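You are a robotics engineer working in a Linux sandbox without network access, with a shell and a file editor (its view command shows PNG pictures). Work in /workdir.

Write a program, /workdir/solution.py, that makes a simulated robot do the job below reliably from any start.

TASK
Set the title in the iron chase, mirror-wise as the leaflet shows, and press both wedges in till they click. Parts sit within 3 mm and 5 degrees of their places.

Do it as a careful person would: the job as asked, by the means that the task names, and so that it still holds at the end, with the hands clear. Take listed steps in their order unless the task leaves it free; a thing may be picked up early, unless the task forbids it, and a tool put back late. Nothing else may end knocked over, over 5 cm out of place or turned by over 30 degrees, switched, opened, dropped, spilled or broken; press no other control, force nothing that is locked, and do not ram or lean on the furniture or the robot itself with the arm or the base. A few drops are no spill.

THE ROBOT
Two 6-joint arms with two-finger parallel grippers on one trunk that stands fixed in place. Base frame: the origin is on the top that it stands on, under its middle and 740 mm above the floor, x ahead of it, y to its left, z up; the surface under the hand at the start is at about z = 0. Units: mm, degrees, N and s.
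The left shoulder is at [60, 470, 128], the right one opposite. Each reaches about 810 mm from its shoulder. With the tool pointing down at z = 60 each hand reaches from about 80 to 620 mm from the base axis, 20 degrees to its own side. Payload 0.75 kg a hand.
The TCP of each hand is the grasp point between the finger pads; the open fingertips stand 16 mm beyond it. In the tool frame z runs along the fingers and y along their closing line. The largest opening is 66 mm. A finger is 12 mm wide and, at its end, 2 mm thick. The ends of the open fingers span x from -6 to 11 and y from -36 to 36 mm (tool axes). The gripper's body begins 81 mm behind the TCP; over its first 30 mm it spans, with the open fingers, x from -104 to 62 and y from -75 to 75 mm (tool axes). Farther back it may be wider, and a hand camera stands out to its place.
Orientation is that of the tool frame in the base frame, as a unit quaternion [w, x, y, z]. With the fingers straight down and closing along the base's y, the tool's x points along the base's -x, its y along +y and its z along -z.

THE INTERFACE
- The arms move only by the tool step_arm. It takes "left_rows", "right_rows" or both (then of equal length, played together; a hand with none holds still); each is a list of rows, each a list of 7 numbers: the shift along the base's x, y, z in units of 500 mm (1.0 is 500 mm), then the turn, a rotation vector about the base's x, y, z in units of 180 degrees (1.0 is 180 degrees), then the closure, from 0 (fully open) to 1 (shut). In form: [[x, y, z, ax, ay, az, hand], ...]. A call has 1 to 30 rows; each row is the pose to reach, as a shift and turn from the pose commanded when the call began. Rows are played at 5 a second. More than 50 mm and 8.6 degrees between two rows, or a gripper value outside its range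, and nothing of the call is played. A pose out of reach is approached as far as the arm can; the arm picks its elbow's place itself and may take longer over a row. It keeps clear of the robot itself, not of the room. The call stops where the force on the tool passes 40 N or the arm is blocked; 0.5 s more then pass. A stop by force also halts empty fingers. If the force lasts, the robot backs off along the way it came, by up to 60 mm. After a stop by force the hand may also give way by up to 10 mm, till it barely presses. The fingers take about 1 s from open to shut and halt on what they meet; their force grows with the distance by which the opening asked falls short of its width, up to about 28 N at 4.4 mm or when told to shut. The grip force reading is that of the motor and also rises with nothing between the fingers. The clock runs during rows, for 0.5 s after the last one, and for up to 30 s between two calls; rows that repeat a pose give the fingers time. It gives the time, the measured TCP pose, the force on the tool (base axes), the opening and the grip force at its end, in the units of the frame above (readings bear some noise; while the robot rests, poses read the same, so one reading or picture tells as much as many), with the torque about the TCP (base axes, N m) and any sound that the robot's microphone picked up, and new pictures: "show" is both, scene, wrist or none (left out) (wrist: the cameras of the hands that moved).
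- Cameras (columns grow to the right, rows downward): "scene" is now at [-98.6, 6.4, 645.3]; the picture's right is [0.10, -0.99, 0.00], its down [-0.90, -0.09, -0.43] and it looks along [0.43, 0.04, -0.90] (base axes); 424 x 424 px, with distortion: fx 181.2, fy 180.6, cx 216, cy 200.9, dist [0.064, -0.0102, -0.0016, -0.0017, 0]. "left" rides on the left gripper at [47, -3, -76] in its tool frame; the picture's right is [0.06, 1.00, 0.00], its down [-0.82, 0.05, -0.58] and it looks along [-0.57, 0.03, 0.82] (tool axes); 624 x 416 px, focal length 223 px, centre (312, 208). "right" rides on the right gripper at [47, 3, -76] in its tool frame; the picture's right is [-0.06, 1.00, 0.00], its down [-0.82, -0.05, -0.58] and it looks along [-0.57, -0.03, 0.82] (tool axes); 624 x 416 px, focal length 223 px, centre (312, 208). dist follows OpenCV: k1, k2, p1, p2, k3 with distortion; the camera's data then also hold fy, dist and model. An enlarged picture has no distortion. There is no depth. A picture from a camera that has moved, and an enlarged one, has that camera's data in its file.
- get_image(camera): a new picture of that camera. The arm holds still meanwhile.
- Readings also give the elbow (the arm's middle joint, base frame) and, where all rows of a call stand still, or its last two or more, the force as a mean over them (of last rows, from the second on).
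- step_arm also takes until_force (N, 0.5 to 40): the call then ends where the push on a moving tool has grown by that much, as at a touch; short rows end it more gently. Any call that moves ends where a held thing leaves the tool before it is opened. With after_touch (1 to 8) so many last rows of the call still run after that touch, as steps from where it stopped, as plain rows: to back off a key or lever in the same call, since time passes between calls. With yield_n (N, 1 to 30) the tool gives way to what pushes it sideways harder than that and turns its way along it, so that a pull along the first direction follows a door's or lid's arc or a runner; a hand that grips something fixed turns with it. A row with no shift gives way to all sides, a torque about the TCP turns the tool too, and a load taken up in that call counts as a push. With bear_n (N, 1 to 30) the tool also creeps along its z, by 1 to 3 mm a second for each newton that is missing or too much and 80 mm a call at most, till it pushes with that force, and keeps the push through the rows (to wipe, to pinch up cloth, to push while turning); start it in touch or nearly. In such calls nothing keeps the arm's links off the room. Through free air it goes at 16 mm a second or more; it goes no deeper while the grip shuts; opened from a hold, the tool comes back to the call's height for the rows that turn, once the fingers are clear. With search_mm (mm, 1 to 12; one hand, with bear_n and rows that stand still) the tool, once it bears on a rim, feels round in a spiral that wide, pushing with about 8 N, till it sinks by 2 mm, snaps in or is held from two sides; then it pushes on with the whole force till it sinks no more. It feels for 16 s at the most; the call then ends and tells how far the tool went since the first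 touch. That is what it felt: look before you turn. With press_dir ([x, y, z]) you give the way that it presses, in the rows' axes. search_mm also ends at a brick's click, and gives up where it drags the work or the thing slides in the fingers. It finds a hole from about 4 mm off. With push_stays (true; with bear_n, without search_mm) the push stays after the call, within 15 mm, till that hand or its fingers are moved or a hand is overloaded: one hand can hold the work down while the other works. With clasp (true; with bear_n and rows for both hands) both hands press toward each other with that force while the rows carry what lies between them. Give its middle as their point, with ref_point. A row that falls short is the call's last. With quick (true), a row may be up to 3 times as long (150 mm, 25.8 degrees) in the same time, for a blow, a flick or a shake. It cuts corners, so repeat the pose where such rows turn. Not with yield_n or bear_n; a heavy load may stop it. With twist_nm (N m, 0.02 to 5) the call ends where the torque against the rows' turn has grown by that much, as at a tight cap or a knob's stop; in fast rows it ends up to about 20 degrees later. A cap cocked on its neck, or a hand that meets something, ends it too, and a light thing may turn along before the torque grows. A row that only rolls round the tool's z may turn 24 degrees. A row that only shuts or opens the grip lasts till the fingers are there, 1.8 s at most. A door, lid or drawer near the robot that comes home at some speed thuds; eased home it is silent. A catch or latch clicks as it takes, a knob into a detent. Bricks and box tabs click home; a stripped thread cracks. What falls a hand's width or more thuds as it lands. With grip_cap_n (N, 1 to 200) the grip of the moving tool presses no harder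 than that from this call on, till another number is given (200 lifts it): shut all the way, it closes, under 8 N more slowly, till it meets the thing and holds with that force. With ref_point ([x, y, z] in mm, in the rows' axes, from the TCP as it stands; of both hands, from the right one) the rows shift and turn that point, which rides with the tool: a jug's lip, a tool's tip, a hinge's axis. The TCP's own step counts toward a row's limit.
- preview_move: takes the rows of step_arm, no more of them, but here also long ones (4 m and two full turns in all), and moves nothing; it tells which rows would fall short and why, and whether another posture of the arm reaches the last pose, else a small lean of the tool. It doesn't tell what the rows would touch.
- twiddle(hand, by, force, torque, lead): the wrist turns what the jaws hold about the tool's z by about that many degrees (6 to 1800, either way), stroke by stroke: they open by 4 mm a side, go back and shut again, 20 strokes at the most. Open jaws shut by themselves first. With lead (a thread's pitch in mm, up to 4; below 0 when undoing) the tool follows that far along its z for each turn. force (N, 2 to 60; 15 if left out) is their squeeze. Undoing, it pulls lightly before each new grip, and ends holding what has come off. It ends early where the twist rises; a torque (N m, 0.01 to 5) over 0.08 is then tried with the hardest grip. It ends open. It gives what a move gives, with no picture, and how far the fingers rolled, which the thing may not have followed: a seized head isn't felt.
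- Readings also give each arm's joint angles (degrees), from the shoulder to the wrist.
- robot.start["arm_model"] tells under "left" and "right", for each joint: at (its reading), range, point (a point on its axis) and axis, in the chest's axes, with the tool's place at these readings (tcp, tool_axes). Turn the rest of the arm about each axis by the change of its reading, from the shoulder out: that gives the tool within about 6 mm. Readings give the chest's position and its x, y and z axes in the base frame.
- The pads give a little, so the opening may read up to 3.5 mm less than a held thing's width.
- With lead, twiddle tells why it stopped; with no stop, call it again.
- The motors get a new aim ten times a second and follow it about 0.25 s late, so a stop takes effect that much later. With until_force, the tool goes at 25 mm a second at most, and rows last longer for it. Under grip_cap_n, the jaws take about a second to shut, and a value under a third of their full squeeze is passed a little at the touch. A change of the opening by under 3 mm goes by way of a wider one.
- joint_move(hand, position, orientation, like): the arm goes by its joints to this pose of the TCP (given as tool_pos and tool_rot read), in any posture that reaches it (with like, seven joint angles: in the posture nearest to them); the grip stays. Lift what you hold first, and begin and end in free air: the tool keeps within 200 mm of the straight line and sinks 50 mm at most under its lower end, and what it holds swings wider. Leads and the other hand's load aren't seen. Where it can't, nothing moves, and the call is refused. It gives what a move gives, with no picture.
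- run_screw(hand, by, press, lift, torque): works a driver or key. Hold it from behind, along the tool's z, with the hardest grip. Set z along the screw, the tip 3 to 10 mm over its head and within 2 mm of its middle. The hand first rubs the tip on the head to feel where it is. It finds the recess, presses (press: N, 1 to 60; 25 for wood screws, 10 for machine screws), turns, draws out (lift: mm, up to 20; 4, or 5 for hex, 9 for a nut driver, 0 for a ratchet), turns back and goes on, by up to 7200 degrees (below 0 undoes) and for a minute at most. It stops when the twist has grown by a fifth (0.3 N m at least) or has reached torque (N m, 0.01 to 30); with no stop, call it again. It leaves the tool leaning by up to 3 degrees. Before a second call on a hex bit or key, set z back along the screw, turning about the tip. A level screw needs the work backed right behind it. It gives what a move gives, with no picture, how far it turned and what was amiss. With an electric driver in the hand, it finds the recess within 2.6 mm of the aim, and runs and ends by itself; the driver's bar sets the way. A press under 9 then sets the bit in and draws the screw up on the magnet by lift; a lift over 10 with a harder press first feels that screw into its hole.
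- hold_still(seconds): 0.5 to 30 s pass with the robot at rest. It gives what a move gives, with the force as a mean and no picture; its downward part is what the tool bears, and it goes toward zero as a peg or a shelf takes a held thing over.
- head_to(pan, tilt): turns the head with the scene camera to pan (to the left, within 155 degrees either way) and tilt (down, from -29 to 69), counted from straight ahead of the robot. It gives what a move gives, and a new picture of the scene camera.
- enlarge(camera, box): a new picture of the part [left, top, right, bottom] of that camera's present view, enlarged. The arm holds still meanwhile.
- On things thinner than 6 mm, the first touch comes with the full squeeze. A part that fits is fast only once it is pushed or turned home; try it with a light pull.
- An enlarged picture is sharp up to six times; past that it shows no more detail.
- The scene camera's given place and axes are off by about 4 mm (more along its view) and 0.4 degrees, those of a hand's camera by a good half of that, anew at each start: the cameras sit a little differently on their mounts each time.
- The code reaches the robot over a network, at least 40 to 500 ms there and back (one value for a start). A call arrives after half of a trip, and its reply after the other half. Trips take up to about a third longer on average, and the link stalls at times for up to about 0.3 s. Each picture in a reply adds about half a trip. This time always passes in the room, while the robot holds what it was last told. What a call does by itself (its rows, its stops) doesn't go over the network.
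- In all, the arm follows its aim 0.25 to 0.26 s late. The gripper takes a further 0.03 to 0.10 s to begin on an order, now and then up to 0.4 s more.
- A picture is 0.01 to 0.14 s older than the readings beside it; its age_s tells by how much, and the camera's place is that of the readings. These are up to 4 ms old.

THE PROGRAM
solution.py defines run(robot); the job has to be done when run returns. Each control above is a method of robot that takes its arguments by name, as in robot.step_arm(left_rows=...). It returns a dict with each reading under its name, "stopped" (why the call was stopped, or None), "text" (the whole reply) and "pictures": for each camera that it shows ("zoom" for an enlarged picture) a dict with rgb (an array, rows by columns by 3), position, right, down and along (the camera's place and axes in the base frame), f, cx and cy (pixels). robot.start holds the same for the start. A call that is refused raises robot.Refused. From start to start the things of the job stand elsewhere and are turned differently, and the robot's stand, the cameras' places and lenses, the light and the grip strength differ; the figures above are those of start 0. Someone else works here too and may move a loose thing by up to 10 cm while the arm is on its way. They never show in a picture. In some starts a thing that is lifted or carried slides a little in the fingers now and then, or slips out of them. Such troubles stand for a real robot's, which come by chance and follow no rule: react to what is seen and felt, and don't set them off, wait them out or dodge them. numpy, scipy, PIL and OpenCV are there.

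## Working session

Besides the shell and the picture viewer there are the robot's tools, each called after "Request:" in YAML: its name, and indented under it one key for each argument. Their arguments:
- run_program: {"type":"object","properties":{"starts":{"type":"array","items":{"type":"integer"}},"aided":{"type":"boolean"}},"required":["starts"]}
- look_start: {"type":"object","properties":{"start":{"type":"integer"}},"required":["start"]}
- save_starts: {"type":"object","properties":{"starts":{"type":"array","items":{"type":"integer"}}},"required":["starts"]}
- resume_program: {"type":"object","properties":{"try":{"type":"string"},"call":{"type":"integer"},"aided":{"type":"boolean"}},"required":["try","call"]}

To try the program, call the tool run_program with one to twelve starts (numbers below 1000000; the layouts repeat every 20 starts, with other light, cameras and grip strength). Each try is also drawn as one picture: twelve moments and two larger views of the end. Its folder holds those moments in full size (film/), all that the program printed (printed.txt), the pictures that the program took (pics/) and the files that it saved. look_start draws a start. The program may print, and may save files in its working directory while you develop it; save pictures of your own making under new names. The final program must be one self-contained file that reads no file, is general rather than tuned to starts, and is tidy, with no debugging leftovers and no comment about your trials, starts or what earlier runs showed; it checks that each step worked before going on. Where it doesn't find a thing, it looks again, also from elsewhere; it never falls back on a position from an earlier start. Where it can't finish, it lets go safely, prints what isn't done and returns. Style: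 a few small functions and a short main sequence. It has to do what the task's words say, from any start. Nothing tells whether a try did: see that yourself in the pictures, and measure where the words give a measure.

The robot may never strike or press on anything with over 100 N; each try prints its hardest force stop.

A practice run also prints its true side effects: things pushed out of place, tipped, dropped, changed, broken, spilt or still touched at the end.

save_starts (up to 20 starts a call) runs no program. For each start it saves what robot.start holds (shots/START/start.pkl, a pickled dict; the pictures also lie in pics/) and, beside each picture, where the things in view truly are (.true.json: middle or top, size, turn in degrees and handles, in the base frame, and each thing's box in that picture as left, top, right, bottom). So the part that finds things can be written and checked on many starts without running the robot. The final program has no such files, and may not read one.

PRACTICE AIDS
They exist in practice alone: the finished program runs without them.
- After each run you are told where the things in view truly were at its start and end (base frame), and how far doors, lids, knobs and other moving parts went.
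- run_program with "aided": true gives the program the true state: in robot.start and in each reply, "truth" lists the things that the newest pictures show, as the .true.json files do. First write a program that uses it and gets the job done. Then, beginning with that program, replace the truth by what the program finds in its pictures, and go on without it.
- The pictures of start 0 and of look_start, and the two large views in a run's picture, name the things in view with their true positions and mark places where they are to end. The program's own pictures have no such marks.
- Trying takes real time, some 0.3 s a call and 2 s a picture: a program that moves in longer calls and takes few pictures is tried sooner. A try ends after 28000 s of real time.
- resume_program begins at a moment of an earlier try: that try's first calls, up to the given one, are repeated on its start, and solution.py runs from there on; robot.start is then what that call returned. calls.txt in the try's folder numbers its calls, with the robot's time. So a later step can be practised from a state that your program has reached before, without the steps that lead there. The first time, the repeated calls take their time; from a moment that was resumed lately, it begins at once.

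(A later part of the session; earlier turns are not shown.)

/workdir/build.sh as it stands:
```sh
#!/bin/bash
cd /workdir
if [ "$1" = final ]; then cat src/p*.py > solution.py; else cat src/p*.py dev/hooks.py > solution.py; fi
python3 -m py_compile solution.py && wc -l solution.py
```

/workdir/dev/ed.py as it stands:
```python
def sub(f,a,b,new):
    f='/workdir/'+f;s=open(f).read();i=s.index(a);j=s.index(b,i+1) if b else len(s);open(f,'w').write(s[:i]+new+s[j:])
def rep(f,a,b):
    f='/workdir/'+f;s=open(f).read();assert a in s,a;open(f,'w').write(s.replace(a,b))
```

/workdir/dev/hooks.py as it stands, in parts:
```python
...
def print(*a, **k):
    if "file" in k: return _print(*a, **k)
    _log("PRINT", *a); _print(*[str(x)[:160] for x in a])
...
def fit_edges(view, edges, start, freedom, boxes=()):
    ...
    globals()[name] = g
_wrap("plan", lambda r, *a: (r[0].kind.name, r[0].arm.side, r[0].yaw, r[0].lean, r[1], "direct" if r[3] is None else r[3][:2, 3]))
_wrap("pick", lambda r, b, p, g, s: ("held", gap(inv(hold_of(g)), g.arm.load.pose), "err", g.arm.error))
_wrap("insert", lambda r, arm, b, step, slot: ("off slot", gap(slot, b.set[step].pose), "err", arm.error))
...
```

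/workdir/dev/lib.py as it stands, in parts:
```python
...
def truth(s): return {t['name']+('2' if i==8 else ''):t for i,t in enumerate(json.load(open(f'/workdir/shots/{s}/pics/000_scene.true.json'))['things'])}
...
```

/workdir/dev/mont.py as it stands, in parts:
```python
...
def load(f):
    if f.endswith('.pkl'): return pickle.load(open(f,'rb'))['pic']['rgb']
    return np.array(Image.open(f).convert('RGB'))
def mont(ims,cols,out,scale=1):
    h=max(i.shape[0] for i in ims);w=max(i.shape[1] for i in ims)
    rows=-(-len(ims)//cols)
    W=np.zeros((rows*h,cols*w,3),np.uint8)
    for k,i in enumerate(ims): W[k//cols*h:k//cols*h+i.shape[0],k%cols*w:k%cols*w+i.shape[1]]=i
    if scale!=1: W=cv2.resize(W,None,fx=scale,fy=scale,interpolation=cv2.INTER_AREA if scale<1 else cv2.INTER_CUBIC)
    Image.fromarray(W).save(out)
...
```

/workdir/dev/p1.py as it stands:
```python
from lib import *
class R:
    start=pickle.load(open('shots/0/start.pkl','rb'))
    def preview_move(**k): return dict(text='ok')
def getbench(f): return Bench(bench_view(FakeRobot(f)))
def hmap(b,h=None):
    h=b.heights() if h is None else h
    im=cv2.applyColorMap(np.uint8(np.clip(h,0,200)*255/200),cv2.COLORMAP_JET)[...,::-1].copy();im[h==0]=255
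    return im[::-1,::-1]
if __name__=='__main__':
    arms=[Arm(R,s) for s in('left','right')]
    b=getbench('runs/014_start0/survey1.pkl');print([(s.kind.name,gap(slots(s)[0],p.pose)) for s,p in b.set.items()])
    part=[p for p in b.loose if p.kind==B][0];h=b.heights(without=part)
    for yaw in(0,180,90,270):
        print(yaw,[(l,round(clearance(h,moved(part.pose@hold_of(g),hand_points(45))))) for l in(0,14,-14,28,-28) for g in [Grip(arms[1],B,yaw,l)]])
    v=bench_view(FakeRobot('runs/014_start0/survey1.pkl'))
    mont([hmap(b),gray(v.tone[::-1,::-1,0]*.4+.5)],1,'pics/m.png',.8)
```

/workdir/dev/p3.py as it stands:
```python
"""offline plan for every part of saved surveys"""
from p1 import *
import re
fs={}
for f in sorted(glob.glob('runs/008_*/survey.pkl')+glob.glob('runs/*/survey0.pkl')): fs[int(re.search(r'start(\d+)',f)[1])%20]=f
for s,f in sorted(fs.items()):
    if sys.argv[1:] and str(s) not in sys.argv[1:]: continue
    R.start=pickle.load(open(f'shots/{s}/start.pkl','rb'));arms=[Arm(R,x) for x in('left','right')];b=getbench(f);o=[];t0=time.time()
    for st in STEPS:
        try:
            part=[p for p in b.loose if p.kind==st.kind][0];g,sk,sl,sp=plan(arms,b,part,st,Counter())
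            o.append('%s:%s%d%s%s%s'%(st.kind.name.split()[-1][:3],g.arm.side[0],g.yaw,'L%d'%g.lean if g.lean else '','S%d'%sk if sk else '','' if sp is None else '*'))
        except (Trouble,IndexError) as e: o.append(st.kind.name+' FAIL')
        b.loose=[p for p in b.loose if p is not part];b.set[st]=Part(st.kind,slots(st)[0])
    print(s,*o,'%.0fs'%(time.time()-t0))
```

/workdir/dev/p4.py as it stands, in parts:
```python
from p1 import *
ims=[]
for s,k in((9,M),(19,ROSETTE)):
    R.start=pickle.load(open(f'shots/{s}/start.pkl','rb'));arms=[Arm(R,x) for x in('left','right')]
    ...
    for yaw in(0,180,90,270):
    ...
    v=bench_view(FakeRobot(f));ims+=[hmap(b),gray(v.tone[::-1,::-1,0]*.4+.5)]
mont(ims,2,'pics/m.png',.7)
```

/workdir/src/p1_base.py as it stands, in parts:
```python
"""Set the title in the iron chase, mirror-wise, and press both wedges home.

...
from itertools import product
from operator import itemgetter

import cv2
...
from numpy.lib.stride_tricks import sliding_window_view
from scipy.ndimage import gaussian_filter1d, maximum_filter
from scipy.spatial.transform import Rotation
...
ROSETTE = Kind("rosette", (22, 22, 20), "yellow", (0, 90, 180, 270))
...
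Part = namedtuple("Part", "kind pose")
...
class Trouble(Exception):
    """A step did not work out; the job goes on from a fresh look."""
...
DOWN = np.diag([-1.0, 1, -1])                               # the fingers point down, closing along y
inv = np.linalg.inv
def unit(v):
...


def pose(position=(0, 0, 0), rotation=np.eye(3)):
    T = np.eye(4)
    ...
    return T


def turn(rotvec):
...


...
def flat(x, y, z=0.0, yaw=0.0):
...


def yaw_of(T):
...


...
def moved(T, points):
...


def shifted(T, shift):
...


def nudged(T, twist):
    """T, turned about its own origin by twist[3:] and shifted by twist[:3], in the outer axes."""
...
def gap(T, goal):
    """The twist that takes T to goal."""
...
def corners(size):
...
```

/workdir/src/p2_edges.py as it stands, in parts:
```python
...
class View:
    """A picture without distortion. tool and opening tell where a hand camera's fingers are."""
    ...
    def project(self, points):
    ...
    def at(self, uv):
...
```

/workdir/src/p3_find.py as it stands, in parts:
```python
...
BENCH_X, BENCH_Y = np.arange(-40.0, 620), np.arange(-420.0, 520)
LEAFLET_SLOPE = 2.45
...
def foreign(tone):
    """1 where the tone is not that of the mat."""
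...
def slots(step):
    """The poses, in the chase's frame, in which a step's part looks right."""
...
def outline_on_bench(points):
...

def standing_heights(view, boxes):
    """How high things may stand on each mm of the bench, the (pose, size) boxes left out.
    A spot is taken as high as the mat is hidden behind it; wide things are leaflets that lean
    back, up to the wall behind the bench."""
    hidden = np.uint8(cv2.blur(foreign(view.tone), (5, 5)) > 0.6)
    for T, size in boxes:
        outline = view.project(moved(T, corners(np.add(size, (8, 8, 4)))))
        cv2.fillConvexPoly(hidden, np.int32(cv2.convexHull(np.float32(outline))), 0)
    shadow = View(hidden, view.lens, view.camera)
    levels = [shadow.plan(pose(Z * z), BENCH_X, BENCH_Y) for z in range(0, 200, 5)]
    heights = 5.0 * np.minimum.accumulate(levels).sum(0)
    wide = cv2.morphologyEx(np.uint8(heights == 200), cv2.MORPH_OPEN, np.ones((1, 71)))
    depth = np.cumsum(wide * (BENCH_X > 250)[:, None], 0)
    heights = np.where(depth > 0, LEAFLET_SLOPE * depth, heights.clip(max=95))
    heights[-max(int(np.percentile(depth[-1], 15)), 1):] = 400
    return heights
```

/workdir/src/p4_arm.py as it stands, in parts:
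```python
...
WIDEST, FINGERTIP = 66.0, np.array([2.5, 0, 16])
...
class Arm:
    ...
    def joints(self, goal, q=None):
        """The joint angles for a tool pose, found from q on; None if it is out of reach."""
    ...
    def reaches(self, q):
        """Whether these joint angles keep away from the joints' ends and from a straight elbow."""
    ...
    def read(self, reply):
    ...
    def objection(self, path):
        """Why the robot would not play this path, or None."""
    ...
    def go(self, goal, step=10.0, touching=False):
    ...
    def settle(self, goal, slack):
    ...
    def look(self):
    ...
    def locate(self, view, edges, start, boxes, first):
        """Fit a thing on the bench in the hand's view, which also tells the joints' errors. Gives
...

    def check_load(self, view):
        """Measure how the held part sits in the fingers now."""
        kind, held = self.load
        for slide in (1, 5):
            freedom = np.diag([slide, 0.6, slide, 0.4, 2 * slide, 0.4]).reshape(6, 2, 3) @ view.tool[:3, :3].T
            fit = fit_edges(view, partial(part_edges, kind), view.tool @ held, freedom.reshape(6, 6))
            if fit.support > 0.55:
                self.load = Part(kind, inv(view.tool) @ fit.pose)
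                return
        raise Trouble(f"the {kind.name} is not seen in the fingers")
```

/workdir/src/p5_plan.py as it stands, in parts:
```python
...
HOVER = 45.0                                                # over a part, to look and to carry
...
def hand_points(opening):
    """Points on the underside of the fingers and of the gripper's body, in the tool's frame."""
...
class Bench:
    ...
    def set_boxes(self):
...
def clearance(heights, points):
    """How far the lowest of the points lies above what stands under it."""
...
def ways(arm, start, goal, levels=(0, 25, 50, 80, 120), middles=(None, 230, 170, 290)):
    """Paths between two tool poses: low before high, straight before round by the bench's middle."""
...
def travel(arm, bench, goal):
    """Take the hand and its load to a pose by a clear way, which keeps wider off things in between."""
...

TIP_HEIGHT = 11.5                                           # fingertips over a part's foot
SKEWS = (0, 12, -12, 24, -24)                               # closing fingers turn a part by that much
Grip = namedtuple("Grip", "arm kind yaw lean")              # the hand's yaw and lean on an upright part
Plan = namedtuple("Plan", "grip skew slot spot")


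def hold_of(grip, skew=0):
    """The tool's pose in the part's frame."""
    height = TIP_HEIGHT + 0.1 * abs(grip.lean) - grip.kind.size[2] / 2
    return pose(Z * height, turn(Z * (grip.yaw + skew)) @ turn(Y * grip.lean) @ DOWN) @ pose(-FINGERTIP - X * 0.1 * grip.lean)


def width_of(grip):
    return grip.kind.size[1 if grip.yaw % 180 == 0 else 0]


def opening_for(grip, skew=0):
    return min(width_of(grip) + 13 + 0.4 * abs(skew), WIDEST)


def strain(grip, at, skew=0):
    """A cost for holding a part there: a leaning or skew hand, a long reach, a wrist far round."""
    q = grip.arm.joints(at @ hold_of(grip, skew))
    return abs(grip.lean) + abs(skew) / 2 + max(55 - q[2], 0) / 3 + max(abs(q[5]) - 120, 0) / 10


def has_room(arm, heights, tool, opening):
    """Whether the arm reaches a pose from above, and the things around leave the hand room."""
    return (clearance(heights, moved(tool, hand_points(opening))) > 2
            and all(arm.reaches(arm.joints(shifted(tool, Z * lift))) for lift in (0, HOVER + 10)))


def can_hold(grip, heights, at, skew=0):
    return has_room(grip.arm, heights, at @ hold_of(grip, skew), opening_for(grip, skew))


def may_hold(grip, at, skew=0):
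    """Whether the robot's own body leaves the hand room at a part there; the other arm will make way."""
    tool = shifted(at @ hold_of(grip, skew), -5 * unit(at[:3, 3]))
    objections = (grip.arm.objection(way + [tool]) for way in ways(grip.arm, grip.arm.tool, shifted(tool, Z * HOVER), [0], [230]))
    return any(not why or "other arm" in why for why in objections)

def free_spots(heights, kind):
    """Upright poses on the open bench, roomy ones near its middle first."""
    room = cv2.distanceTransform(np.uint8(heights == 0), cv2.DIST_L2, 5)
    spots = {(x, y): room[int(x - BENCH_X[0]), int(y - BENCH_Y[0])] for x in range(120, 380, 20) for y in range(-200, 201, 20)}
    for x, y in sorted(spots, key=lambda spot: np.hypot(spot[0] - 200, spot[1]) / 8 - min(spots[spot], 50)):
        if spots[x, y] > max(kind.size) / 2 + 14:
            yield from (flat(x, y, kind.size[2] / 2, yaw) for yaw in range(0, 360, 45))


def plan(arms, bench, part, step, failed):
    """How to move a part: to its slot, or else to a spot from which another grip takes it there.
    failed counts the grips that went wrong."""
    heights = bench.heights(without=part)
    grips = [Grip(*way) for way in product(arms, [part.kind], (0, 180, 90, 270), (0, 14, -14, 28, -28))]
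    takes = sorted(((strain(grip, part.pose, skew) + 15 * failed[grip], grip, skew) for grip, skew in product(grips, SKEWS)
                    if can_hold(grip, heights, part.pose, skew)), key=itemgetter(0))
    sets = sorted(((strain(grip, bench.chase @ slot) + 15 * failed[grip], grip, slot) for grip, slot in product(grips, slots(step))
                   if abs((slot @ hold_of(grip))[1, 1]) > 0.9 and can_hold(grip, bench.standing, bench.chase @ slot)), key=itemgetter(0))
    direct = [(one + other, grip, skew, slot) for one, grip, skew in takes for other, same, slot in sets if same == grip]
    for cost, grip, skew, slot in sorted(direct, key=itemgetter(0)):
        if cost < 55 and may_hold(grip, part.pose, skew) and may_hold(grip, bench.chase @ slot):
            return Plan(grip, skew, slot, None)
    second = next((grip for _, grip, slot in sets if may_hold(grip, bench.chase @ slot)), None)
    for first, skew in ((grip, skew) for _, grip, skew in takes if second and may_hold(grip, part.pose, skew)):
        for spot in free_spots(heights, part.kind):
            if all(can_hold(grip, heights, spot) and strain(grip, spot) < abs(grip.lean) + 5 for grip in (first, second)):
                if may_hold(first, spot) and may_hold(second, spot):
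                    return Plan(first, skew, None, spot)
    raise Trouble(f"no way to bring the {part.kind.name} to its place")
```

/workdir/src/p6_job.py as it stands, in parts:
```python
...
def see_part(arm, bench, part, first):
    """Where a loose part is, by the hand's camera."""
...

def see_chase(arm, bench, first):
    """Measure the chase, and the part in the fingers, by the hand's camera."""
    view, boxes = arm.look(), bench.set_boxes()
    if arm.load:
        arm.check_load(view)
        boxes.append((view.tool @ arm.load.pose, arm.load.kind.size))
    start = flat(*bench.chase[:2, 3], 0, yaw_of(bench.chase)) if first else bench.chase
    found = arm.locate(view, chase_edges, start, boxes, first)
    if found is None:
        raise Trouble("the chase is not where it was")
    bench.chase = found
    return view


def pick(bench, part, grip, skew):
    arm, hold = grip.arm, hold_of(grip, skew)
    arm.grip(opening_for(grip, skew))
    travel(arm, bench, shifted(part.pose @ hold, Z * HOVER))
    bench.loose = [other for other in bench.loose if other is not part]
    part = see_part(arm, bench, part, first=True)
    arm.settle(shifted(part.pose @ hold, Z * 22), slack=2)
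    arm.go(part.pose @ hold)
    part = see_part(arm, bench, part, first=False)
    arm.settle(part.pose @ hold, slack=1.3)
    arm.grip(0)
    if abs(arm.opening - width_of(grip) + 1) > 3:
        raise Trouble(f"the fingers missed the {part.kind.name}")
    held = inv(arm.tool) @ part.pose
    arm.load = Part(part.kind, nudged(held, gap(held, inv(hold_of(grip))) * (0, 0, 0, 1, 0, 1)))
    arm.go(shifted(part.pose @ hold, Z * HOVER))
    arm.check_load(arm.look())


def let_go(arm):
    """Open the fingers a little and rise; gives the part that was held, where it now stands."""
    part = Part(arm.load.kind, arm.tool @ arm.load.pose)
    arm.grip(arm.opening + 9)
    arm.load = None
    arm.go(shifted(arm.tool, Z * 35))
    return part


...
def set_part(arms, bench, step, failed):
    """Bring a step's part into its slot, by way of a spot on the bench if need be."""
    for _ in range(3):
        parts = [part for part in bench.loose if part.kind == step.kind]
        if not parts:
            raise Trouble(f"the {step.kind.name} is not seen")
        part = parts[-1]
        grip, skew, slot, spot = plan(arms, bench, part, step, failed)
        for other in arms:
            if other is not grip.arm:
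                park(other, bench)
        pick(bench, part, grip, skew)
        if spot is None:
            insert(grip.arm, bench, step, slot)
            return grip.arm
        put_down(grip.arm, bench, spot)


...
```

View /workdir/pics/m.png

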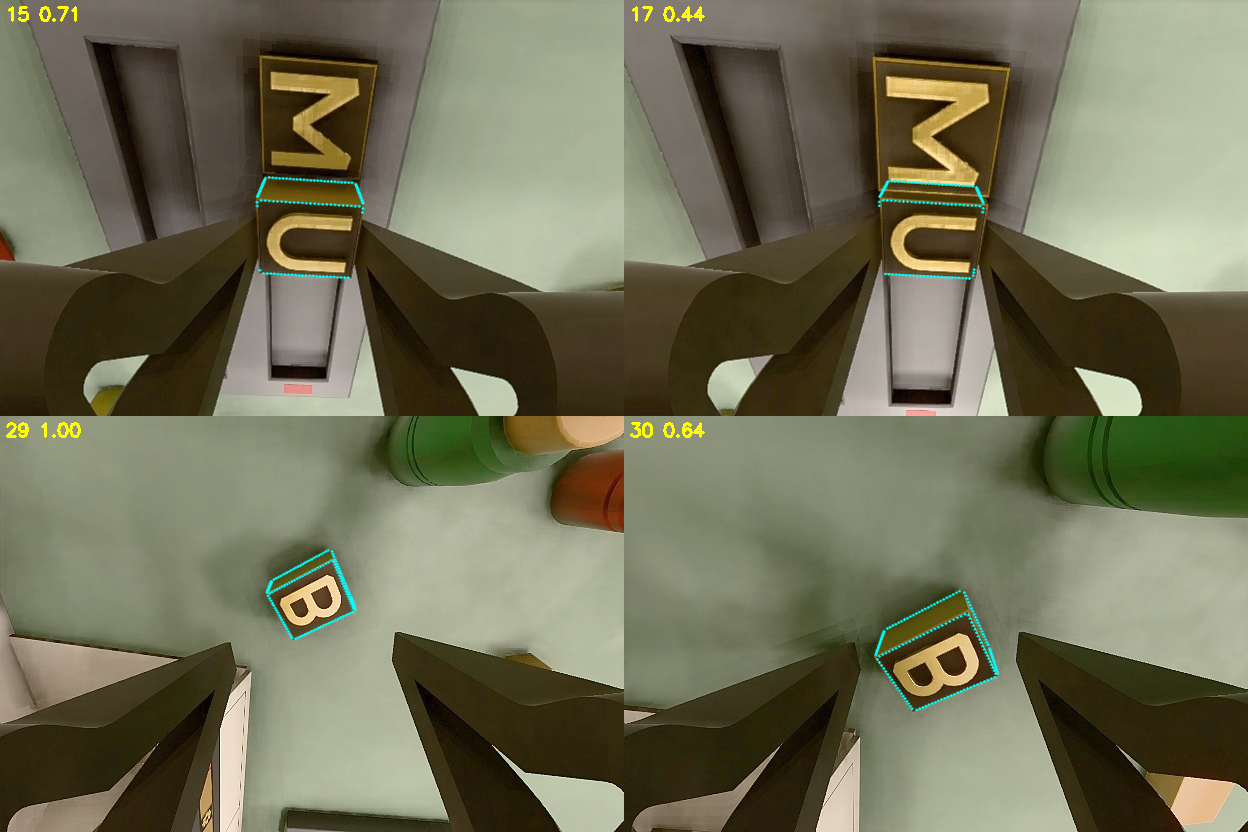

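```bash
cd /workdir
python3 - <<'E'
import json
for s in range(20):
    T=json.load(open(f'shots/{s}/pics/000_scene.true.json'))['things']
    print(s,[(t['name'][:7],t['centre'][:2],t['size'],t['yaw']) for t in T if 'leaflet' in t['name'] or 'green' in t['name']])
E
python3 - <<'E'
exec(open('dev/ed.py').read())
F='src/p3_find.py'
sub(F,'def standing_heights',None,'''def standing_heights(view, boxes):
    """How high things may stand on each mm of the bench, the (pose, size) boxes left out.
    Wide things at the back are the wall and the leaflets that lean on it. Any other thing is as
    high as the mat is hidden behind it, and tall only near its front."""
    hidden = np.uint8(cv2.blur(foreign(view.tone), (5, 5)) > 0.6)
    for T, size in boxes:
        outline = view.project(moved(T, corners(np.add(size, (8, 8, 4)))))
        cv2.fillConvexPoly(hidden, np.int32(cv2.convexHull(np.float32(outline))), 0)
    shadow = View(hidden, view.lens, view.camera)
    above, below = ([shadow.plan(pose(Z * z), BENCH_X, BENCH_Y) for z in levels] for levels in (range(0, 95, 5), range(-45, 0, 5)))
    heights = np.minimum(5.0 * np.minimum.accumulate(above).sum(0), 95 - 55 * np.min(below, 0))
    back = cv2.morphologyEx(np.min(above, 0) * (BENCH_X > 250)[:, None], cv2.MORPH_OPEN, np.ones((1, 71)))
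    heights[cv2.dilate(back, np.ones((7, 7))) > 0] = 0
    depth = back.sum(0)
    wall, foot = len(BENCH_X) - np.percentile(depth, (15, 80))
    leaflets = binary_closing(len(BENCH_X) - depth < foot + 12, np.ones(45), border_value=1)
    heights[:, leaflets] = heights[:, leaflets].clip(min=LEAFLET_SLOPE * (np.arange(len(BENCH_X)) - foot)[:, None])
    heights[int(wall):] = 400
    return heights


''')
rep('src/p1_base.py','import gaussian_filter1d','import binary_closing, gaussian_filter1d')
P='src/p5_plan.py'
sub(P,'TIP_HEIGHT = ','def free_spots','''TIP_HEIGHT = 11.5                                           # fingertips over a part's foot
YAWS = [yaw for yaw in range(0, 360, 15) if yaw % 90 != 45]
LEANS = (0, 12, -12, 24, -24, 36, -36)
Grip = namedtuple("Grip", "arm kind yaw lean")              # the hand's yaw and lean on an upright part


def hold_of(grip):
    """The tool's pose in the part's frame."""
    height = TIP_HEIGHT + 0.1 * abs(grip.lean) - grip.kind.size[2] / 2
    return pose(Z * height, turn(Z * grip.yaw) @ turn(Y * grip.lean) @ DOWN) @ pose(-FINGERTIP - X * 0.1 * grip.lean)


def skew_of(grip):
    return abs((grip.yaw + 45) % 90 - 45)


def width_of(grip):
    return grip.kind.size[1 - round(grip.yaw / 90) % 2]


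def opening_for(grip):
    return width_of(grip) + 13 + 0.4 * skew_of(grip)


def strain(grip, at):
    """A cost for holding a part there: a leaning or skew hand, a long reach, a wrist far round."""
    q = grip.arm.joints(at @ hold_of(grip))
    return abs(grip.lean) + skew_of(grip) + max(55 - q[2], 0) / 3 + max(abs(q[5]) - 120, 0) / 10


def has_room(arm, heights, tool, opening):
    """Whether the arm reaches a pose from above, and the things around leave the hand room."""
    return (opening <= WIDEST and clearance(heights, moved(tool, hand_points(opening))) > 2
            and all(arm.reaches(arm.joints(shifted(tool, Z * lift))) for lift in (0, HOVER + 10)))


def can_hold(grip, heights, at):
    return has_room(grip.arm, heights, at @ hold_of(grip), opening_for(grip))


def may_hold(grip, at):
    """Whether the robot's own body leaves the hand room at a part there; the other arm will make way."""
    tool = shifted(at @ hold_of(grip), -5 * unit(at[:3, 3]))
    objections = (grip.arm.objection(way + [tool]) for way in ways(grip.arm, grip.arm.tool, shifted(tool, Z * HOVER), [0], [230]))
    return any(not why or "other arm" in why for why in objections)


''')
sub(P,'def plan(',None,'''def plan(arms, bench, part, step, failed):
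    """How to move a part: (grip, slot, None), or (grip, None, spot) where it has to be put down
    on a spot from which another grip takes it to its slot. failed counts grips that went wrong."""
    heights = bench.heights(without=part)
    grips = [Grip(*way) for way in product(arms, [part.kind], YAWS, LEANS)]
    takes = {grip: strain(grip, part.pose) + 15 * failed[grip] for grip in grips if can_hold(grip, heights, part.pose)}
    sets = [(strain(grip, bench.chase @ slot), grip, slot) for grip, slot in product(grips, slots(step))
            if abs((slot @ hold_of(grip))[1, 1]) > 0.99 and can_hold(grip, bench.standing, bench.chase @ slot)]
    sets.sort(key=lambda way: way[0] + takes.get(way[1], 0))
    for cost, grip, slot in sets:
        if cost + takes.get(grip, 99) < 55 and may_hold(grip, part.pose) and may_hold(grip, bench.chase @ slot):
            return grip, slot, None
    sets.sort(key=lambda way: way[0] + 15 * failed[way[1]])
    second = next((grip for _, grip, slot in sets if may_hold(grip, bench.chase @ slot)), None)
    for first in (grip for grip in sorted(takes, key=takes.get) if second and may_hold(grip, part.pose)):
        for spot in free_spots(heights, part.kind):
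            if all(can_hold(grip, heights, spot) and strain(grip, spot) < abs(grip.lean) + skew_of(grip) + 5 for grip in (first, second)):
                if may_hold(first, spot) and may_hold(second, spot):
                    return first, None, spot
    raise Trouble(f"no way to bring the {part.kind.name} to its place")


''')
rep('src/p1_base.py','from operator import itemgetter\n','')
J='src/p6_job.py'
sub(J,'def see_chase(','def let_go','''def see_load(arm, view, boxes=()):
    if not arm.check_load(view, boxes):
        raise Trouble(f"the {arm.load.kind.name} is not seen in the fingers")


def see_chase(arm, bench, first):
    """Measure the chase, and the part in the fingers, by the hand's camera."""
    view, boxes = arm.look(), bench.set_boxes()
    if arm.load:
        if first:
            see_load(arm, view)
        else:
            arm.check_load(view, bench.boxes())
        boxes.append((view.tool @ arm.load.pose, arm.load.kind.size))
    start = flat(*bench.chase[:2, 3], 0, yaw_of(bench.chase)) if first else bench.chase
    found = arm.locate(view, chase_edges, start, boxes, first)
    if found is None:
        raise Trouble("the chase is not where it was")
    bench.chase = found
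    return view


def pick(bench, part, grip):
    arm, hold = grip.arm, hold_of(grip)
    arm.grip(opening_for(grip))
    travel(arm, bench, shifted(part.pose @ hold, Z * HOVER))
    bench.loose = [other for other in bench.loose if other is not part]
    part = see_part(arm, bench, part, first=True)
    arm.settle(shifted(part.pose @ hold, Z * 22), slack=2)
    arm.go(part.pose @ hold)
    part = see_part(arm, bench, part, first=False)
    arm.settle(part.pose @ hold, slack=1.3)
    arm.grip(0)
    if not width_of(grip) - 4 < arm.opening < opening_for(grip) - 8:
        raise Trouble(f"the fingers missed the {part.kind.name}")
    held = inv(arm.tool) @ part.pose
    arm.load = Part(part.kind, nudged(held, gap(held, inv(hold)) * (0, 1, 0, 1, 0, 1)))
    arm.go(shifted(part.pose @ hold, Z * HOVER))
    see_load(arm, arm.look())


''')
rep(J,'grip, skew, slot, spot = plan(','grip, slot, spot = plan(')
rep(J,'pick(bench, part, grip, skew)\n','pick(bench, part, grip)\n')
rep(J,'    arm.check_load(arm.look())\n    arm.go(shifted(spot','    arm.check_load(arm.look(), bench.boxes())\n    arm.go(shifted(spot')
A='src/p4_arm.py'
sub(A,'    def check_load(',None,'''    def check_load(self, view, boxes):
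        """Measure how the held part sits in the fingers now; False if it is not seen."""
        kind, held = self.load
        for doubts, enough in (([1, 0.6, 1, 0.4, 2, 0.4], 0.7), ([5, 1, 5, 1, 10, 8], 0.8), ([1, 0.6, 1, 0.4, 2, 0.4], 0.55)):
            freedom = np.diag(doubts).reshape(6, 2, 3) @ view.tool[:3, :3].T
            fit = fit_edges(view, partial(part_edges, kind), view.tool @ held, freedom.reshape(6, 6), boxes)
            if fit.support > enough:
                self.load = Part(kind, inv(view.tool) @ fit.pose)
                return True
        return False


''')
H='dev/hooks.py'
rep(H,'r[0].lean, r[1], "direct" if r[3] is None else r[3][:2, 3]','r[0].lean, "direct" if r[2] is None else r[2][:2, 3]')
rep(H,'lambda r, b, p, g, s:','lambda r, b, p, g:')
rep('dev/p3.py','g,sk,sl,sp=plan','sk=0;g,sl,sp=plan')
rep('dev/p3.py',"    print(s,*o,","    print(s,*o,[int(b.standing[int(t['centre'][0]+40)-5:,int(t['centre'][1]+420)-5:][:11,:11].min()) for n,t in truth(s).items() if 'handle' in n and t['centre'][1]>-410],")
E
python3 dev/p3.py; python3 dev/p4.py >/dev/null
```

```text
0 [('title l', [476.0, 41.0], [420.0, 121.0, 295.0], -90.0), ('green h', [375.0, -275.0], [24.0, 24.0, 90.0], -90.0)]
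1 [('title l', [445.0, 70.0], [420.0, 121.0, 295.0], -91.0), ('green h', [375.0, -325.0], [24.0, 24.0, 90.0], -90.0)]
2 [('title l', [482.0, 0.0], [420.0, 121.0, 295.0], -90.0), ('green h', [375.0, -325.0], [24.0, 24.0, 90.0], -90.0)]
3 [('title l', [488.0, 26.0], [420.0, 121.0, 295.0], -90.0), ('green h', [375.0, -325.0], [24.0, 24.0, 90.0], -90.0)]
4 [('title l', [476.0, 5.0], [420.0, 121.0, 295.0], -90.0), ('green h', [375.0, -325.0], [24.0, 24.0, 90.0], -90.0)]
5 [('title l', [482.0, 0.0], [420.0, 121.0, 295.0], -90.0), ('green h', [375.0, -325.0], [24.0, 24.0, 90.0], -90.0)]
6 [('title l', [482.0, 0.0], [420.0, 121.0, 295.0], -90.0), ('green h', [375.0, -325.0], [24.0, 24.0, 90.0], -90.0)]
7 [('tool le', [482.0, -470.0], [420.0, 121.0, 295.0], -90.0)]
8 [('title l', [487.0, 92.0], [420.0, 121.0, 295.0], -90.0), ('green h', [375.0, -225.0], [24.0, 24.0, 90.0], -90.0)]
9 [('title l', [482.0, -29.0], [420.0, 121.0, 295.0], -90.0), ('green h', [375.0, -325.0], [24.0, 24.0, 90.0], -90.0)]
10 [('title l', [416.0, 28.0], [420.0, 121.0, 295.0], -94.0), ('green h', [325.0, -275.0], [24.0, 24.0, 90.0], -90.0)]
11 [('tool le', [483.0, -520.0], [420.0, 121.0, 295.0], -90.0), ('green h', [375.0, -275.0], [24.0, 24.0, 90.0], -90.0)]
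12 [('title l', [469.0, -34.0], [420.0, 121.0, 295.0], -92.0), ('green h', [375.0, -325.0], [24.0, 24.0, 90.0], -90.0)]
13 [('title l', [482.0, 0.0], [420.0, 121.0, 295.0], -90.0), ('green h', [375.0, -325.0], [24.0, 24.0, 90.0], -90.0)]
14 [('title l', [481.0, -7.0], [420.0, 121.0, 295.0], -90.0), ('green h', [375.0, -325.0], [24.0, 24.0, 90.0], -90.0)]
15 [('green h', [375.0, -225.0], [24.0, 24.0, 90.0], -90.0), ('title l', [482.0, 100.0], [420.0, 121.0, 295.0], -90.0)]
16 [('title l', [425.0, 43.0], [420.0, 121.0, 295.0], -90.0), ('green h', [325.0, -275.0], [24.0, 24.0, 90.0], -90.0)]
17 [('title l', [459.0, 44.0], [420.0, 121.0, 295.0], -83.0), ('green h', [375.0, -325.0], [24.0, 24.0, 90.0], -90.0)]
18 [('title l', [470.0, 5.0], [420.0, 121.0, 295.0], -89.0), ('green h', [375.0, -325.0], [24.0, 24.0, 90.0], -90.0)]
19 [('title l', [482.0, 100.0], [420.0, 121.0, 295.0], -90.0), ('green h', [375.0, -225.0], [24.0, 24.0, 90.0], -90.0)]
0 M:r0 U:l0 B:r285* L:l0 A:l180 wed:l0 spa:r0L12 ros:l0 spa:l180 wed:l180L-24 [95, 95, 95, 95] 32s
3 M:r0 U:l180 B:r180 L:l0 A:l180 wed:r0L-12 spa:r0 ros:r0 spa:l0 wed:l0 [95, 95, 95, 70] 26s
9 M:r0 U:l0 B:r0 L:l180 A:l180 wed:r0 spa:l270L12* ros:r0 spa:l180 wed:l0 [95, 95, 95, 50] 24s
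10 M:l0 U:l0 B:l0 L:l180 A:r0 wed:r0 spa:l180 ros:r0 spa:r90* wed:l180 [95, 95, 95, 95] 30s
11 M:l180 U:l0 B:l180L-12 L:l0 A:l0 wed:l180 spa:l0 ros:r0* spa:l0 wed:l180 [90, 95] 33s
12 M:l0 U:l90L12* B:r180 L:l0 A:l90* wed:r0 spa:l180 ros:r0 spa:l180 wed:l0L-12 [95, 95, 95, 75] 32s
16 M:r0 U:l90* B:l0L-12 L:l180 A:l180 wed:r0 spa:r0 ros:r0 spa:l180 wed:l180 [95, 95, 95, 95] 27s
17 M:r180 U:r180 B:r180 L:l0 A:l0L-12 wed:r0 spa:r0 ros:r0 spa:l0 wed:r0 [0, 95, 95, 0] 36s
19 M:l0 U:l0 B:l0L24 L:l180 A:l0 wed:r0L12 spa:l0 rosette FAIL spa:l0 wed:l0 [95, 95, 95, 95] 30s
```

View /workdir/pics/m.png

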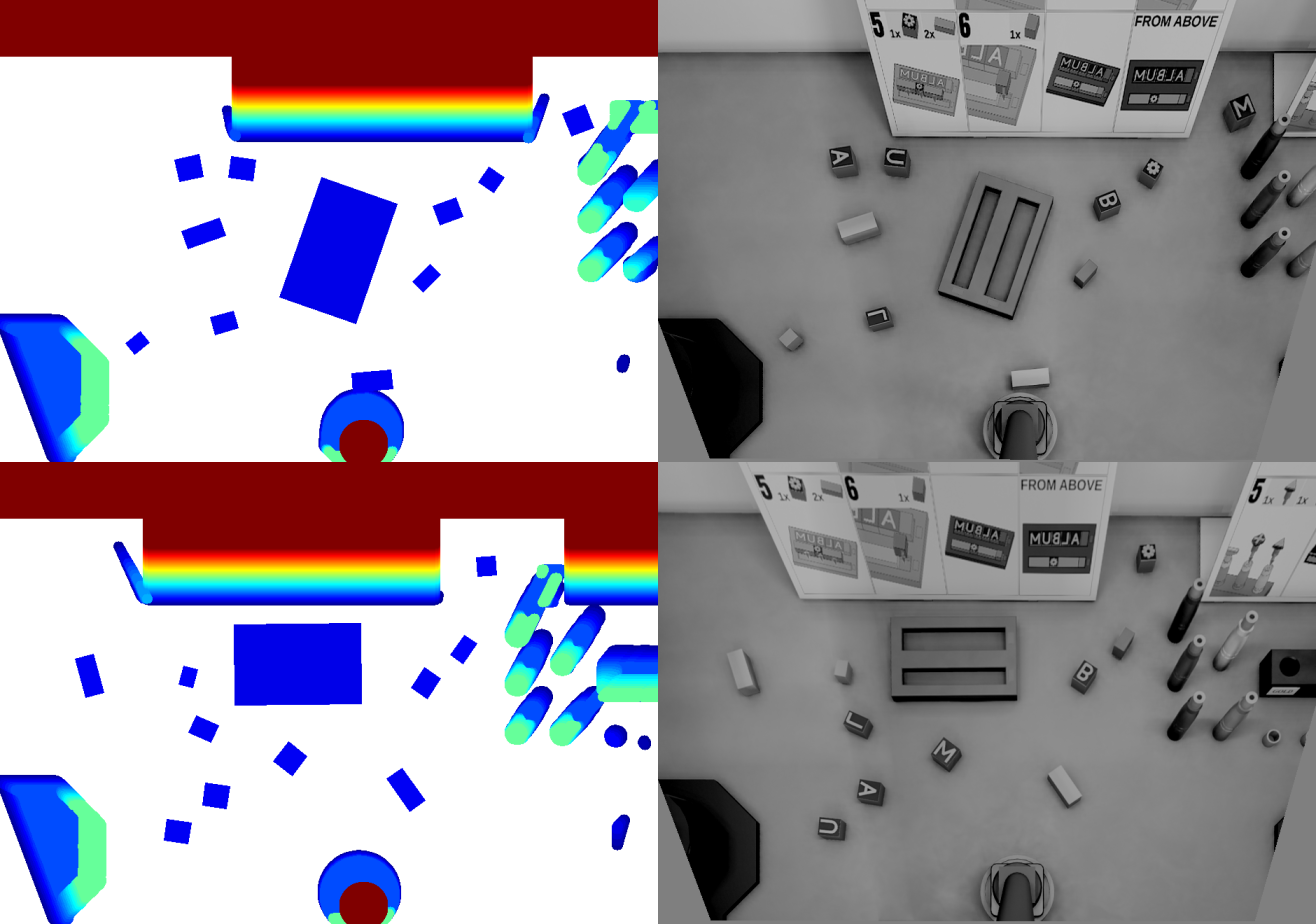

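```bash
cd /workdir; python3 - <<'E'
exec(open('dev/ed.py').read())
F='src/p3_find.py'
sub(F,'    above, below = ','    return heights\n','''    above, below = ([shadow.plan(pose(Z * z), BENCH_X, BENCH_Y) for z in levels] for levels in (range(0, 200, 5), range(-45, 0, 5)))
    heights = np.minimum(5.0 * np.minimum.accumulate(above).sum(0), 95 - 55 * np.min(below, 0))
    back = cv2.morphologyEx(np.min(above, 0) * (BENCH_X > 250)[:, None], cv2.MORPH_OPEN, np.ones((1, 71)))
    foot = np.where(back.any(0), back.argmax(0), len(back))
    wall = int(np.percentile(foot, 85))
    heights[np.arange(len(back))[:, None] > foot - 4] = 0
    flank = maximum_filter(foot, 9) - minimum_filter(foot, 9) > 7
    foot = grey_opening(np.where(flank, wall, foot), 45)
    heights = heights.clip(min=LEAFLET_SLOPE * (np.arange(len(back))[:, None] - minimum_filter(foot, 7)))
    heights[wall:] = 400
''')
rep('src/p1_base.py','binary_closing, gaussian_filter1d, maximum_filter','gaussian_filter1d, grey_opening, maximum_filter, minimum_filter')
E
cat > dev/p5.py <<'E'
"""height maps with the true obstacles drawn in"""
from p1 import *
import re
fs={}
for f in sorted(glob.glob('runs/008_*/survey.pkl')+glob.glob('runs/*/survey0.pkl')): fs[int(re.search(r'start(\d+)',f)[1])%20]=f
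ims=[]
for s,f in sorted(fs.items()):
    if sys.argv[1:] and str(s) not in sys.argv[1:]: continue
    b=getbench(f);im=hmap(b)[::-1,::-1].copy();T=truth(s);off=b.chase[:3,3]-np.r_[T['iron chase']['centre'][:2],0]
    for n,t in T.items():
        if 'leaflet' in n or 'handle' in n: cv2.polylines(im,[outline_on_bench(moved(flat(*t['centre'],t['yaw']),corners(t['size']))+off)],True,(0,0,0),2)
    im=im[::-1,::-1][40:480].copy();cv2.putText(im,str(s),(20,40),0,1.4,(0,0,0),3);ims.append(im)
mont(ims,3,'pics/m.png',.52)
E
python3 dev/p5.py
```

```text
(no output)
```

View /workdir/pics/m.png

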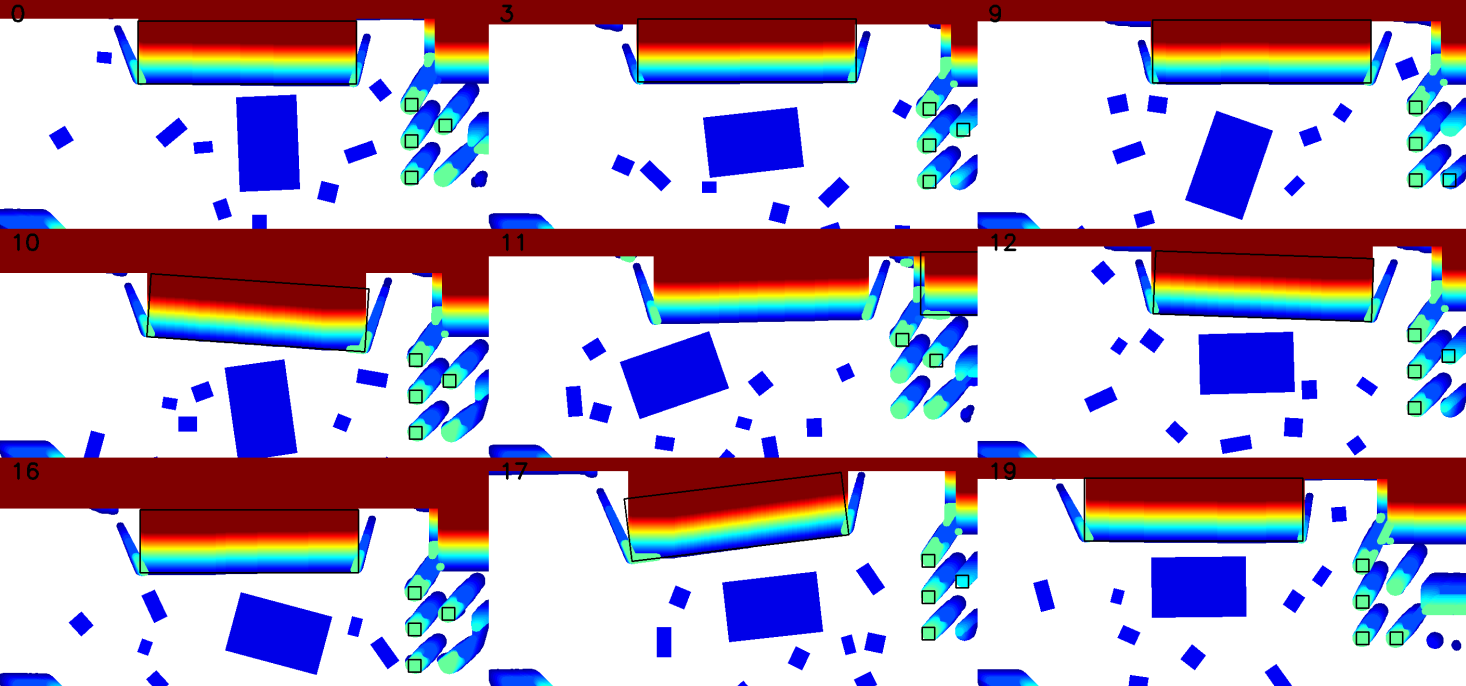

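```bash
cd /workdir; python3 - <<'E'
exec(open('dev/ed.py').read())
F='src/p3_find.py'
rep(F,'[:, None] > foot - 4] = 0','[:, None] > minimum_filter(foot, 31) - 4] = 0')
rep(F,'    shadow = View(hidden','    hidden[:, 0] = 1\n    shadow = View(hidden')
E
cat > dev/p4.py <<'E'
from p1 import *
for s,k in((9,M),(19,ROSETTE),(0,B)):
    R.start=pickle.load(open(f'shots/{s}/start.pkl','rb'));arms=[Arm(R,x) for x in('left','right')]
    f=f'runs/008_start{s}/survey.pkl' if s else 'runs/016_start0/survey0.pkl';b=getbench(f);part=[p for p in b.loose if p.kind==k][0];h=b.heights(without=part);print(part.pose[:3,3],yaw_of(part.pose))
    o=[]
    for yaw,l in product(YAWS,LEANS):
        g=Grip(arms[1],k,yaw,l);hp=hand_points(opening_for(g));P=moved(part.pose@hold_of(g),hp);c=[clearance(h,p[None]) for p in P];w=np.argmin(c);q=arms[1].joints(part.pose@hold_of(g))
        o.append((round(c[w]),yaw,l,hp[w].round().tolist(),P[w].round().tolist(),q if q is None else q.round().tolist(),can_hold(g,h,part.pose)))
    for x in sorted(o,key=lambda x:-x[0])[:6]: print(x)
E
python3 dev/p4.py; python3 dev/p5.py 9 19 3
```

```text
[ 447.74 -305.83   10.  ] -68.00000000000001
(8, 300, 0, [-59.0, -24.0, -75.0], [391.0, -339.0, 102.0], [23.0, 21.0, 101.0, 0.0, 58.0, 151.0], True)
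(2, 180, 0, [-18.0, 64.0, -70.0], [381.0, -311.0, 98.0], [23.0, 22.0, 100.0, -0.0, 58.0, -89.0], True)
(-17, 90, -24, [47.0, 0.0, -75.0], [374.0, -336.0, 78.0], [23.0, 10.0, 122.0, -1.0, 24.0, 2.0], np.False_)
(-22, 75, -12, [-18.0, -49.0, -42.0], [460.0, -354.0, 73.0], [25.0, 15.0, 111.0, -5.0, 42.0, 21.0], np.False_)
(-22, 255, 12, [22.0, 49.0, -42.0], [460.0, -354.0, 73.0], [25.0, 15.0, 112.0, -6.0, 42.0, -158.0], np.False_)
(-24, 165, 12, [-59.0, -24.0, -75.0], [462.0, -224.0, 89.0], [29.0, 25.0, 96.0, -12.0, 64.0, -62.0], np.False_)
[ 471.31 -174.99   10.  ] 4.0
(8, 210, 0, [-104.0, -24.0, -75.0], [370.0, -215.0, 103.0], [36.0, 36.0, 75.0, 0.0, 69.0, -178.0], False)
(-8, 0, -24, [62.0, -24.0, -75.0], [380.0, -205.0, 72.0], [42.0, 25.0, 98.0, -23.0, 40.0, 53.0], np.False_)
(-9, 240, 12, [-74.0, 0.0, -75.0], [430.0, -260.0, 86.0], [33.0, 29.0, 88.0, 8.0, 52.0, 145.0], np.False_)
(-11, 165, 24, [22.0, -75.0, -78.0], [463.0, -97.0, 107.0], [44.0, 28.0, 94.0, -27.0, 48.0, -108.0], np.False_)
(-13, 180, 12, [-89.0, 24.0, -75.0], [364.0, -207.0, 82.0], [39.0, 29.0, 88.0, -9.0, 53.0, -141.0], np.False_)
(-13, 195, 12, [-89.0, 0.0, -75.0], [368.0, -211.0, 82.0], [37.0, 28.0, 90.0, -5.0, 51.0, -159.0], np.False_)
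[ 406.41 -211.36   10.  ] -51.999999999999986
(11, 60, 12, [-4.0, -24.0, 16.0], [418.0, -234.0, 11.0], [34.0, 31.0, 85.0, 5.0, 75.0, 24.0], True)
(11, 240, -12, [10.0, -24.0, 16.0], [411.0, -186.0, 11.0], [34.0, 30.0, 86.0, 5.0, 74.0, -156.0], True)
(10, 15, -24, [10.0, -24.0, 16.0], [385.0, -226.0, 10.0], [48.0, 23.0, 102.0, -29.0, 57.0, 102.0], True)
(10, 180, 24, [-4.0, -22.0, 16.0], [418.0, -191.0, 10.0], [49.0, 26.0, 96.0, -26.0, 65.0, -66.0], True)
(10, 195, 24, [-4.0, -24.0, 16.0], [414.0, -187.0, 10.0], [49.0, 23.0, 102.0, -29.0, 57.0, -77.0], True)
(9, 0, -36, [10.0, -22.0, 16.0], [384.0, -218.0, 9.0], [53.0, 30.0, 95.0, -37.0, 71.0, 123.0], True)
```

View /workdir/pics/m.png

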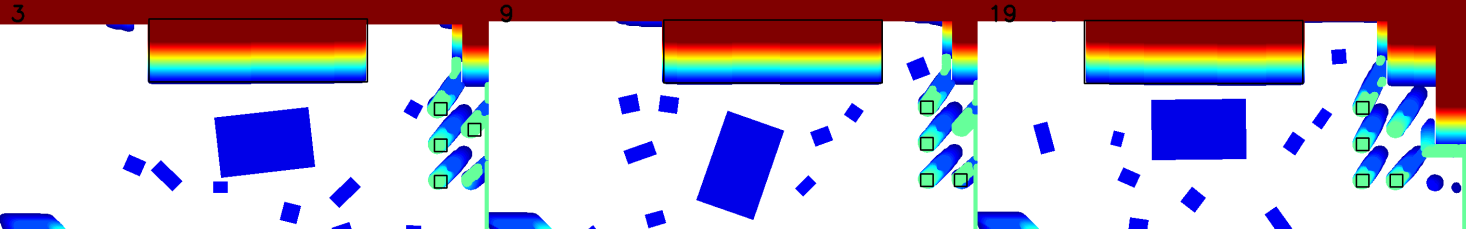

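```bash
cd /workdir; python3 - <<'E'
exec(open('dev/ed.py').read())
F='src/p3_find.py'
rep(F,'    hidden[:, 0] = 1\n','')
rep(F,'    back = cv2.morph','    heights[:, :45] = 95 * (heights[:, :45] > 0)            # what these hide is off the map\n    back = cv2.morph')
P='src/p5_plan.py'
sub(P,'YAWS = ','Grip = ','')
sub(P,'def plan(',None,'''def plan(arms, bench, part, step, failed):
    """How to move a part: (grip, slot, None), or (grip, None, spot) where it has to be put down
    on a spot from which another grip takes it to its slot. failed counts grips that went wrong."""
    heights = bench.heights(without=part)
    square = [Grip(*way) for way in product(arms, [part.kind], (0, 90, 180, 270), (0, 12, -12, 24, -24))]
    takes = {grip: strain(grip, part.pose) + 15 * failed[grip] for grip in square if can_hold(grip, heights, part.pose)}
    sets = [(strain(grip, bench.chase @ slot), grip, slot) for grip, slot in product(square, slots(step))
            if abs((slot @ hold_of(grip))[1, 1]) > 0.9 and can_hold(grip, bench.standing, bench.chase @ slot)]
    for cost, grip, slot in sorted(sets, key=lambda way: way[0] + takes.get(way[1], 0)):
        if cost + takes.get(grip, 99) < 55 and may_hold(grip, part.pose) and may_hold(grip, bench.chase @ slot):
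            return grip, slot, None
    sets.sort(key=lambda way: way[0] + 15 * failed[way[1]])
    second = next((grip for _, grip, slot in sets if may_hold(grip, bench.chase @ slot)), None)
    every = [Grip(*way) for way in product(arms, [part.kind], range(0, 360, 5), range(-36, 37, 6))]
    for first in sorted(every, key=lambda grip: takes.get(grip, 10 + oddness(grip) + 15 * failed[grip])):
        if second and can_hold(first, heights, part.pose) and may_hold(first, part.pose):
            for spot in free_spots(heights, part.kind):
                if all(can_hold(grip, heights, spot) and strain(grip, spot) < oddness(grip) + 5 for grip in (first, second)):
                    if may_hold(first, spot) and may_hold(second, spot):
                        return first, None, spot
    raise Trouble(f"no way to bring the {part.kind.name} to its place")


''')
sub(P,'def strain(','def has_room','''def oddness(grip):
    return abs(grip.lean) + skew_of(grip)


def strain(grip, at):
    """A cost for holding a part there: an odd grip, a long reach, a wrist far round."""
    q = grip.arm.joints(at @ hold_of(grip))
    return oddness(grip) + max(55 - q[2], 0) / 3 + max(abs(q[5]) - 120, 0) / 10


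''')
E
python3 dev/p3.py 0 9 19 12; ./build.sh
```

```text
0 M:r0 U:l0 B:r0L-12 L:l0 A:l180 wed:l0 spa:r0L12 ros:l0 spa:l180 wed:l180L-24 [95, 95, 95, 95] 8s
9 M:r180 U:l0 B:r0 L:l180 A:l180 wed:r0 spa:l270L12* ros:r0 spa:l180 wed:l0 [95, 95, 95, 95] 6s
12 M:l0 U:l90L12* B:r180 L:l0 A:l90* wed:r0 spa:l180 ros:r0 spa:l180 wed:l0L-12 [95, 95, 95, 95] 7s
19 M:l0 U:l0 B:l0L24 L:l180 A:l0 wed:r0L12 spa:l0 ros:r175L24* spa:l0 wed:l0 [95, 95, 95, 95] 11s
1166 solution.py
```

Request:
run_program:
  starts: [0]
  aided: true

```text
start 0: the program ran to its end; ended at 536 s after 376 calls; force stops 0; side effects: none; picture: runs/017_start0/film.png
truly, at the start (base frame, mm): iron chase middle [301.0, 1.0, 9.0], turned -178.0 degrees; letter m type middle [206.0, -116.0, 12.0], turned 74.0 degrees; letter u type middle [103.0, 127.0, 12.0], turned -96.0 degrees; letter b type middle [405.0, -217.0, 12.0], turned -53.0 degrees; letter l type middle [172.0, 89.0, 12.0], turned -72.0 degrees; letter a type middle [311.0, 399.0, 12.0], turned -150.0 degrees; rosette type middle [148.0, 17.0, 12.0], turned -90.0 degrees; wooden spacer middle [321.0, 187.0, 10.0], turned -51.0 degrees; wooden spacer middle [284.0, -178.0, 10.0], turned -70.0 degrees; red wedge middle [291.0, 125.0, 11.0], turned 5.0 degrees; orange wedge middle [464.0, 316.0, 11.0], turned 173.0 degrees; title leaflet middle [476.0, 41.0, 147.0], turned -90.0 degrees; green handle middle [375.0, -275.0, 45.0], turned -90.0 degrees; red handle middle [305.0, -275.0, 45.0], turned -90.0 degrees; blue handle middle [235.0, -275.0, 45.0], turned -90.0 degrees; white handle middle [335.0, -340.0, 45.0], turned -90.0 degrees
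truly, at the end (base frame, mm): iron chase middle [301.0, 1.0, 9.0], turned -178.0 degrees; letter m type middle [359.0, -21.0, 20.0], turned -178.0 degrees; letter u type middle [332.0, -22.0, 20.0], turned -177.0 degrees; letter b type middle [307.0, -23.0, 20.0], turned -177.0 degrees; letter l type middle [285.0, -24.0, 20.0], turned -177.0 degrees; letter a type middle [259.0, -25.0, 20.0], turned -178.0 degrees; rosette type middle [148.0, 17.0, 12.0], turned -90.0 degrees; wooden spacer middle [321.0, 187.0, 10.0], turned -51.0 degrees; wooden spacer middle [284.0, -178.0, 10.0], turned -70.0 degrees; red wedge middle [291.0, 125.0, 11.0], turned 5.0 degrees; orange wedge middle [464.0, 316.0, 11.0], turned 173.0 degrees; iron tool stand middle [310.0, -520.0, 17.0], turned -90.0 degrees; ferrule middle [225.0, -465.0, 7.0], turned -90.0 degrees; ferrule middle [225.0, -520.0, 7.0], turned -90.0 degrees; tool leaflet middle [481.0, -520.0, 147.0], turned -90.0 degrees; ferrule middle [225.0, -410.0, 7.0], turned -90.0 degrees
to do: 10
Looking again: the red wedge is not where it was
to do: 5
Looking again: the red wedge is not where it was
to do: 5
Looking again: the red wedge is not where it was
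to do: 5
Looking again: the red wedge is not where it was
to do: 5
Looking again: the red wedge is not where it was
```

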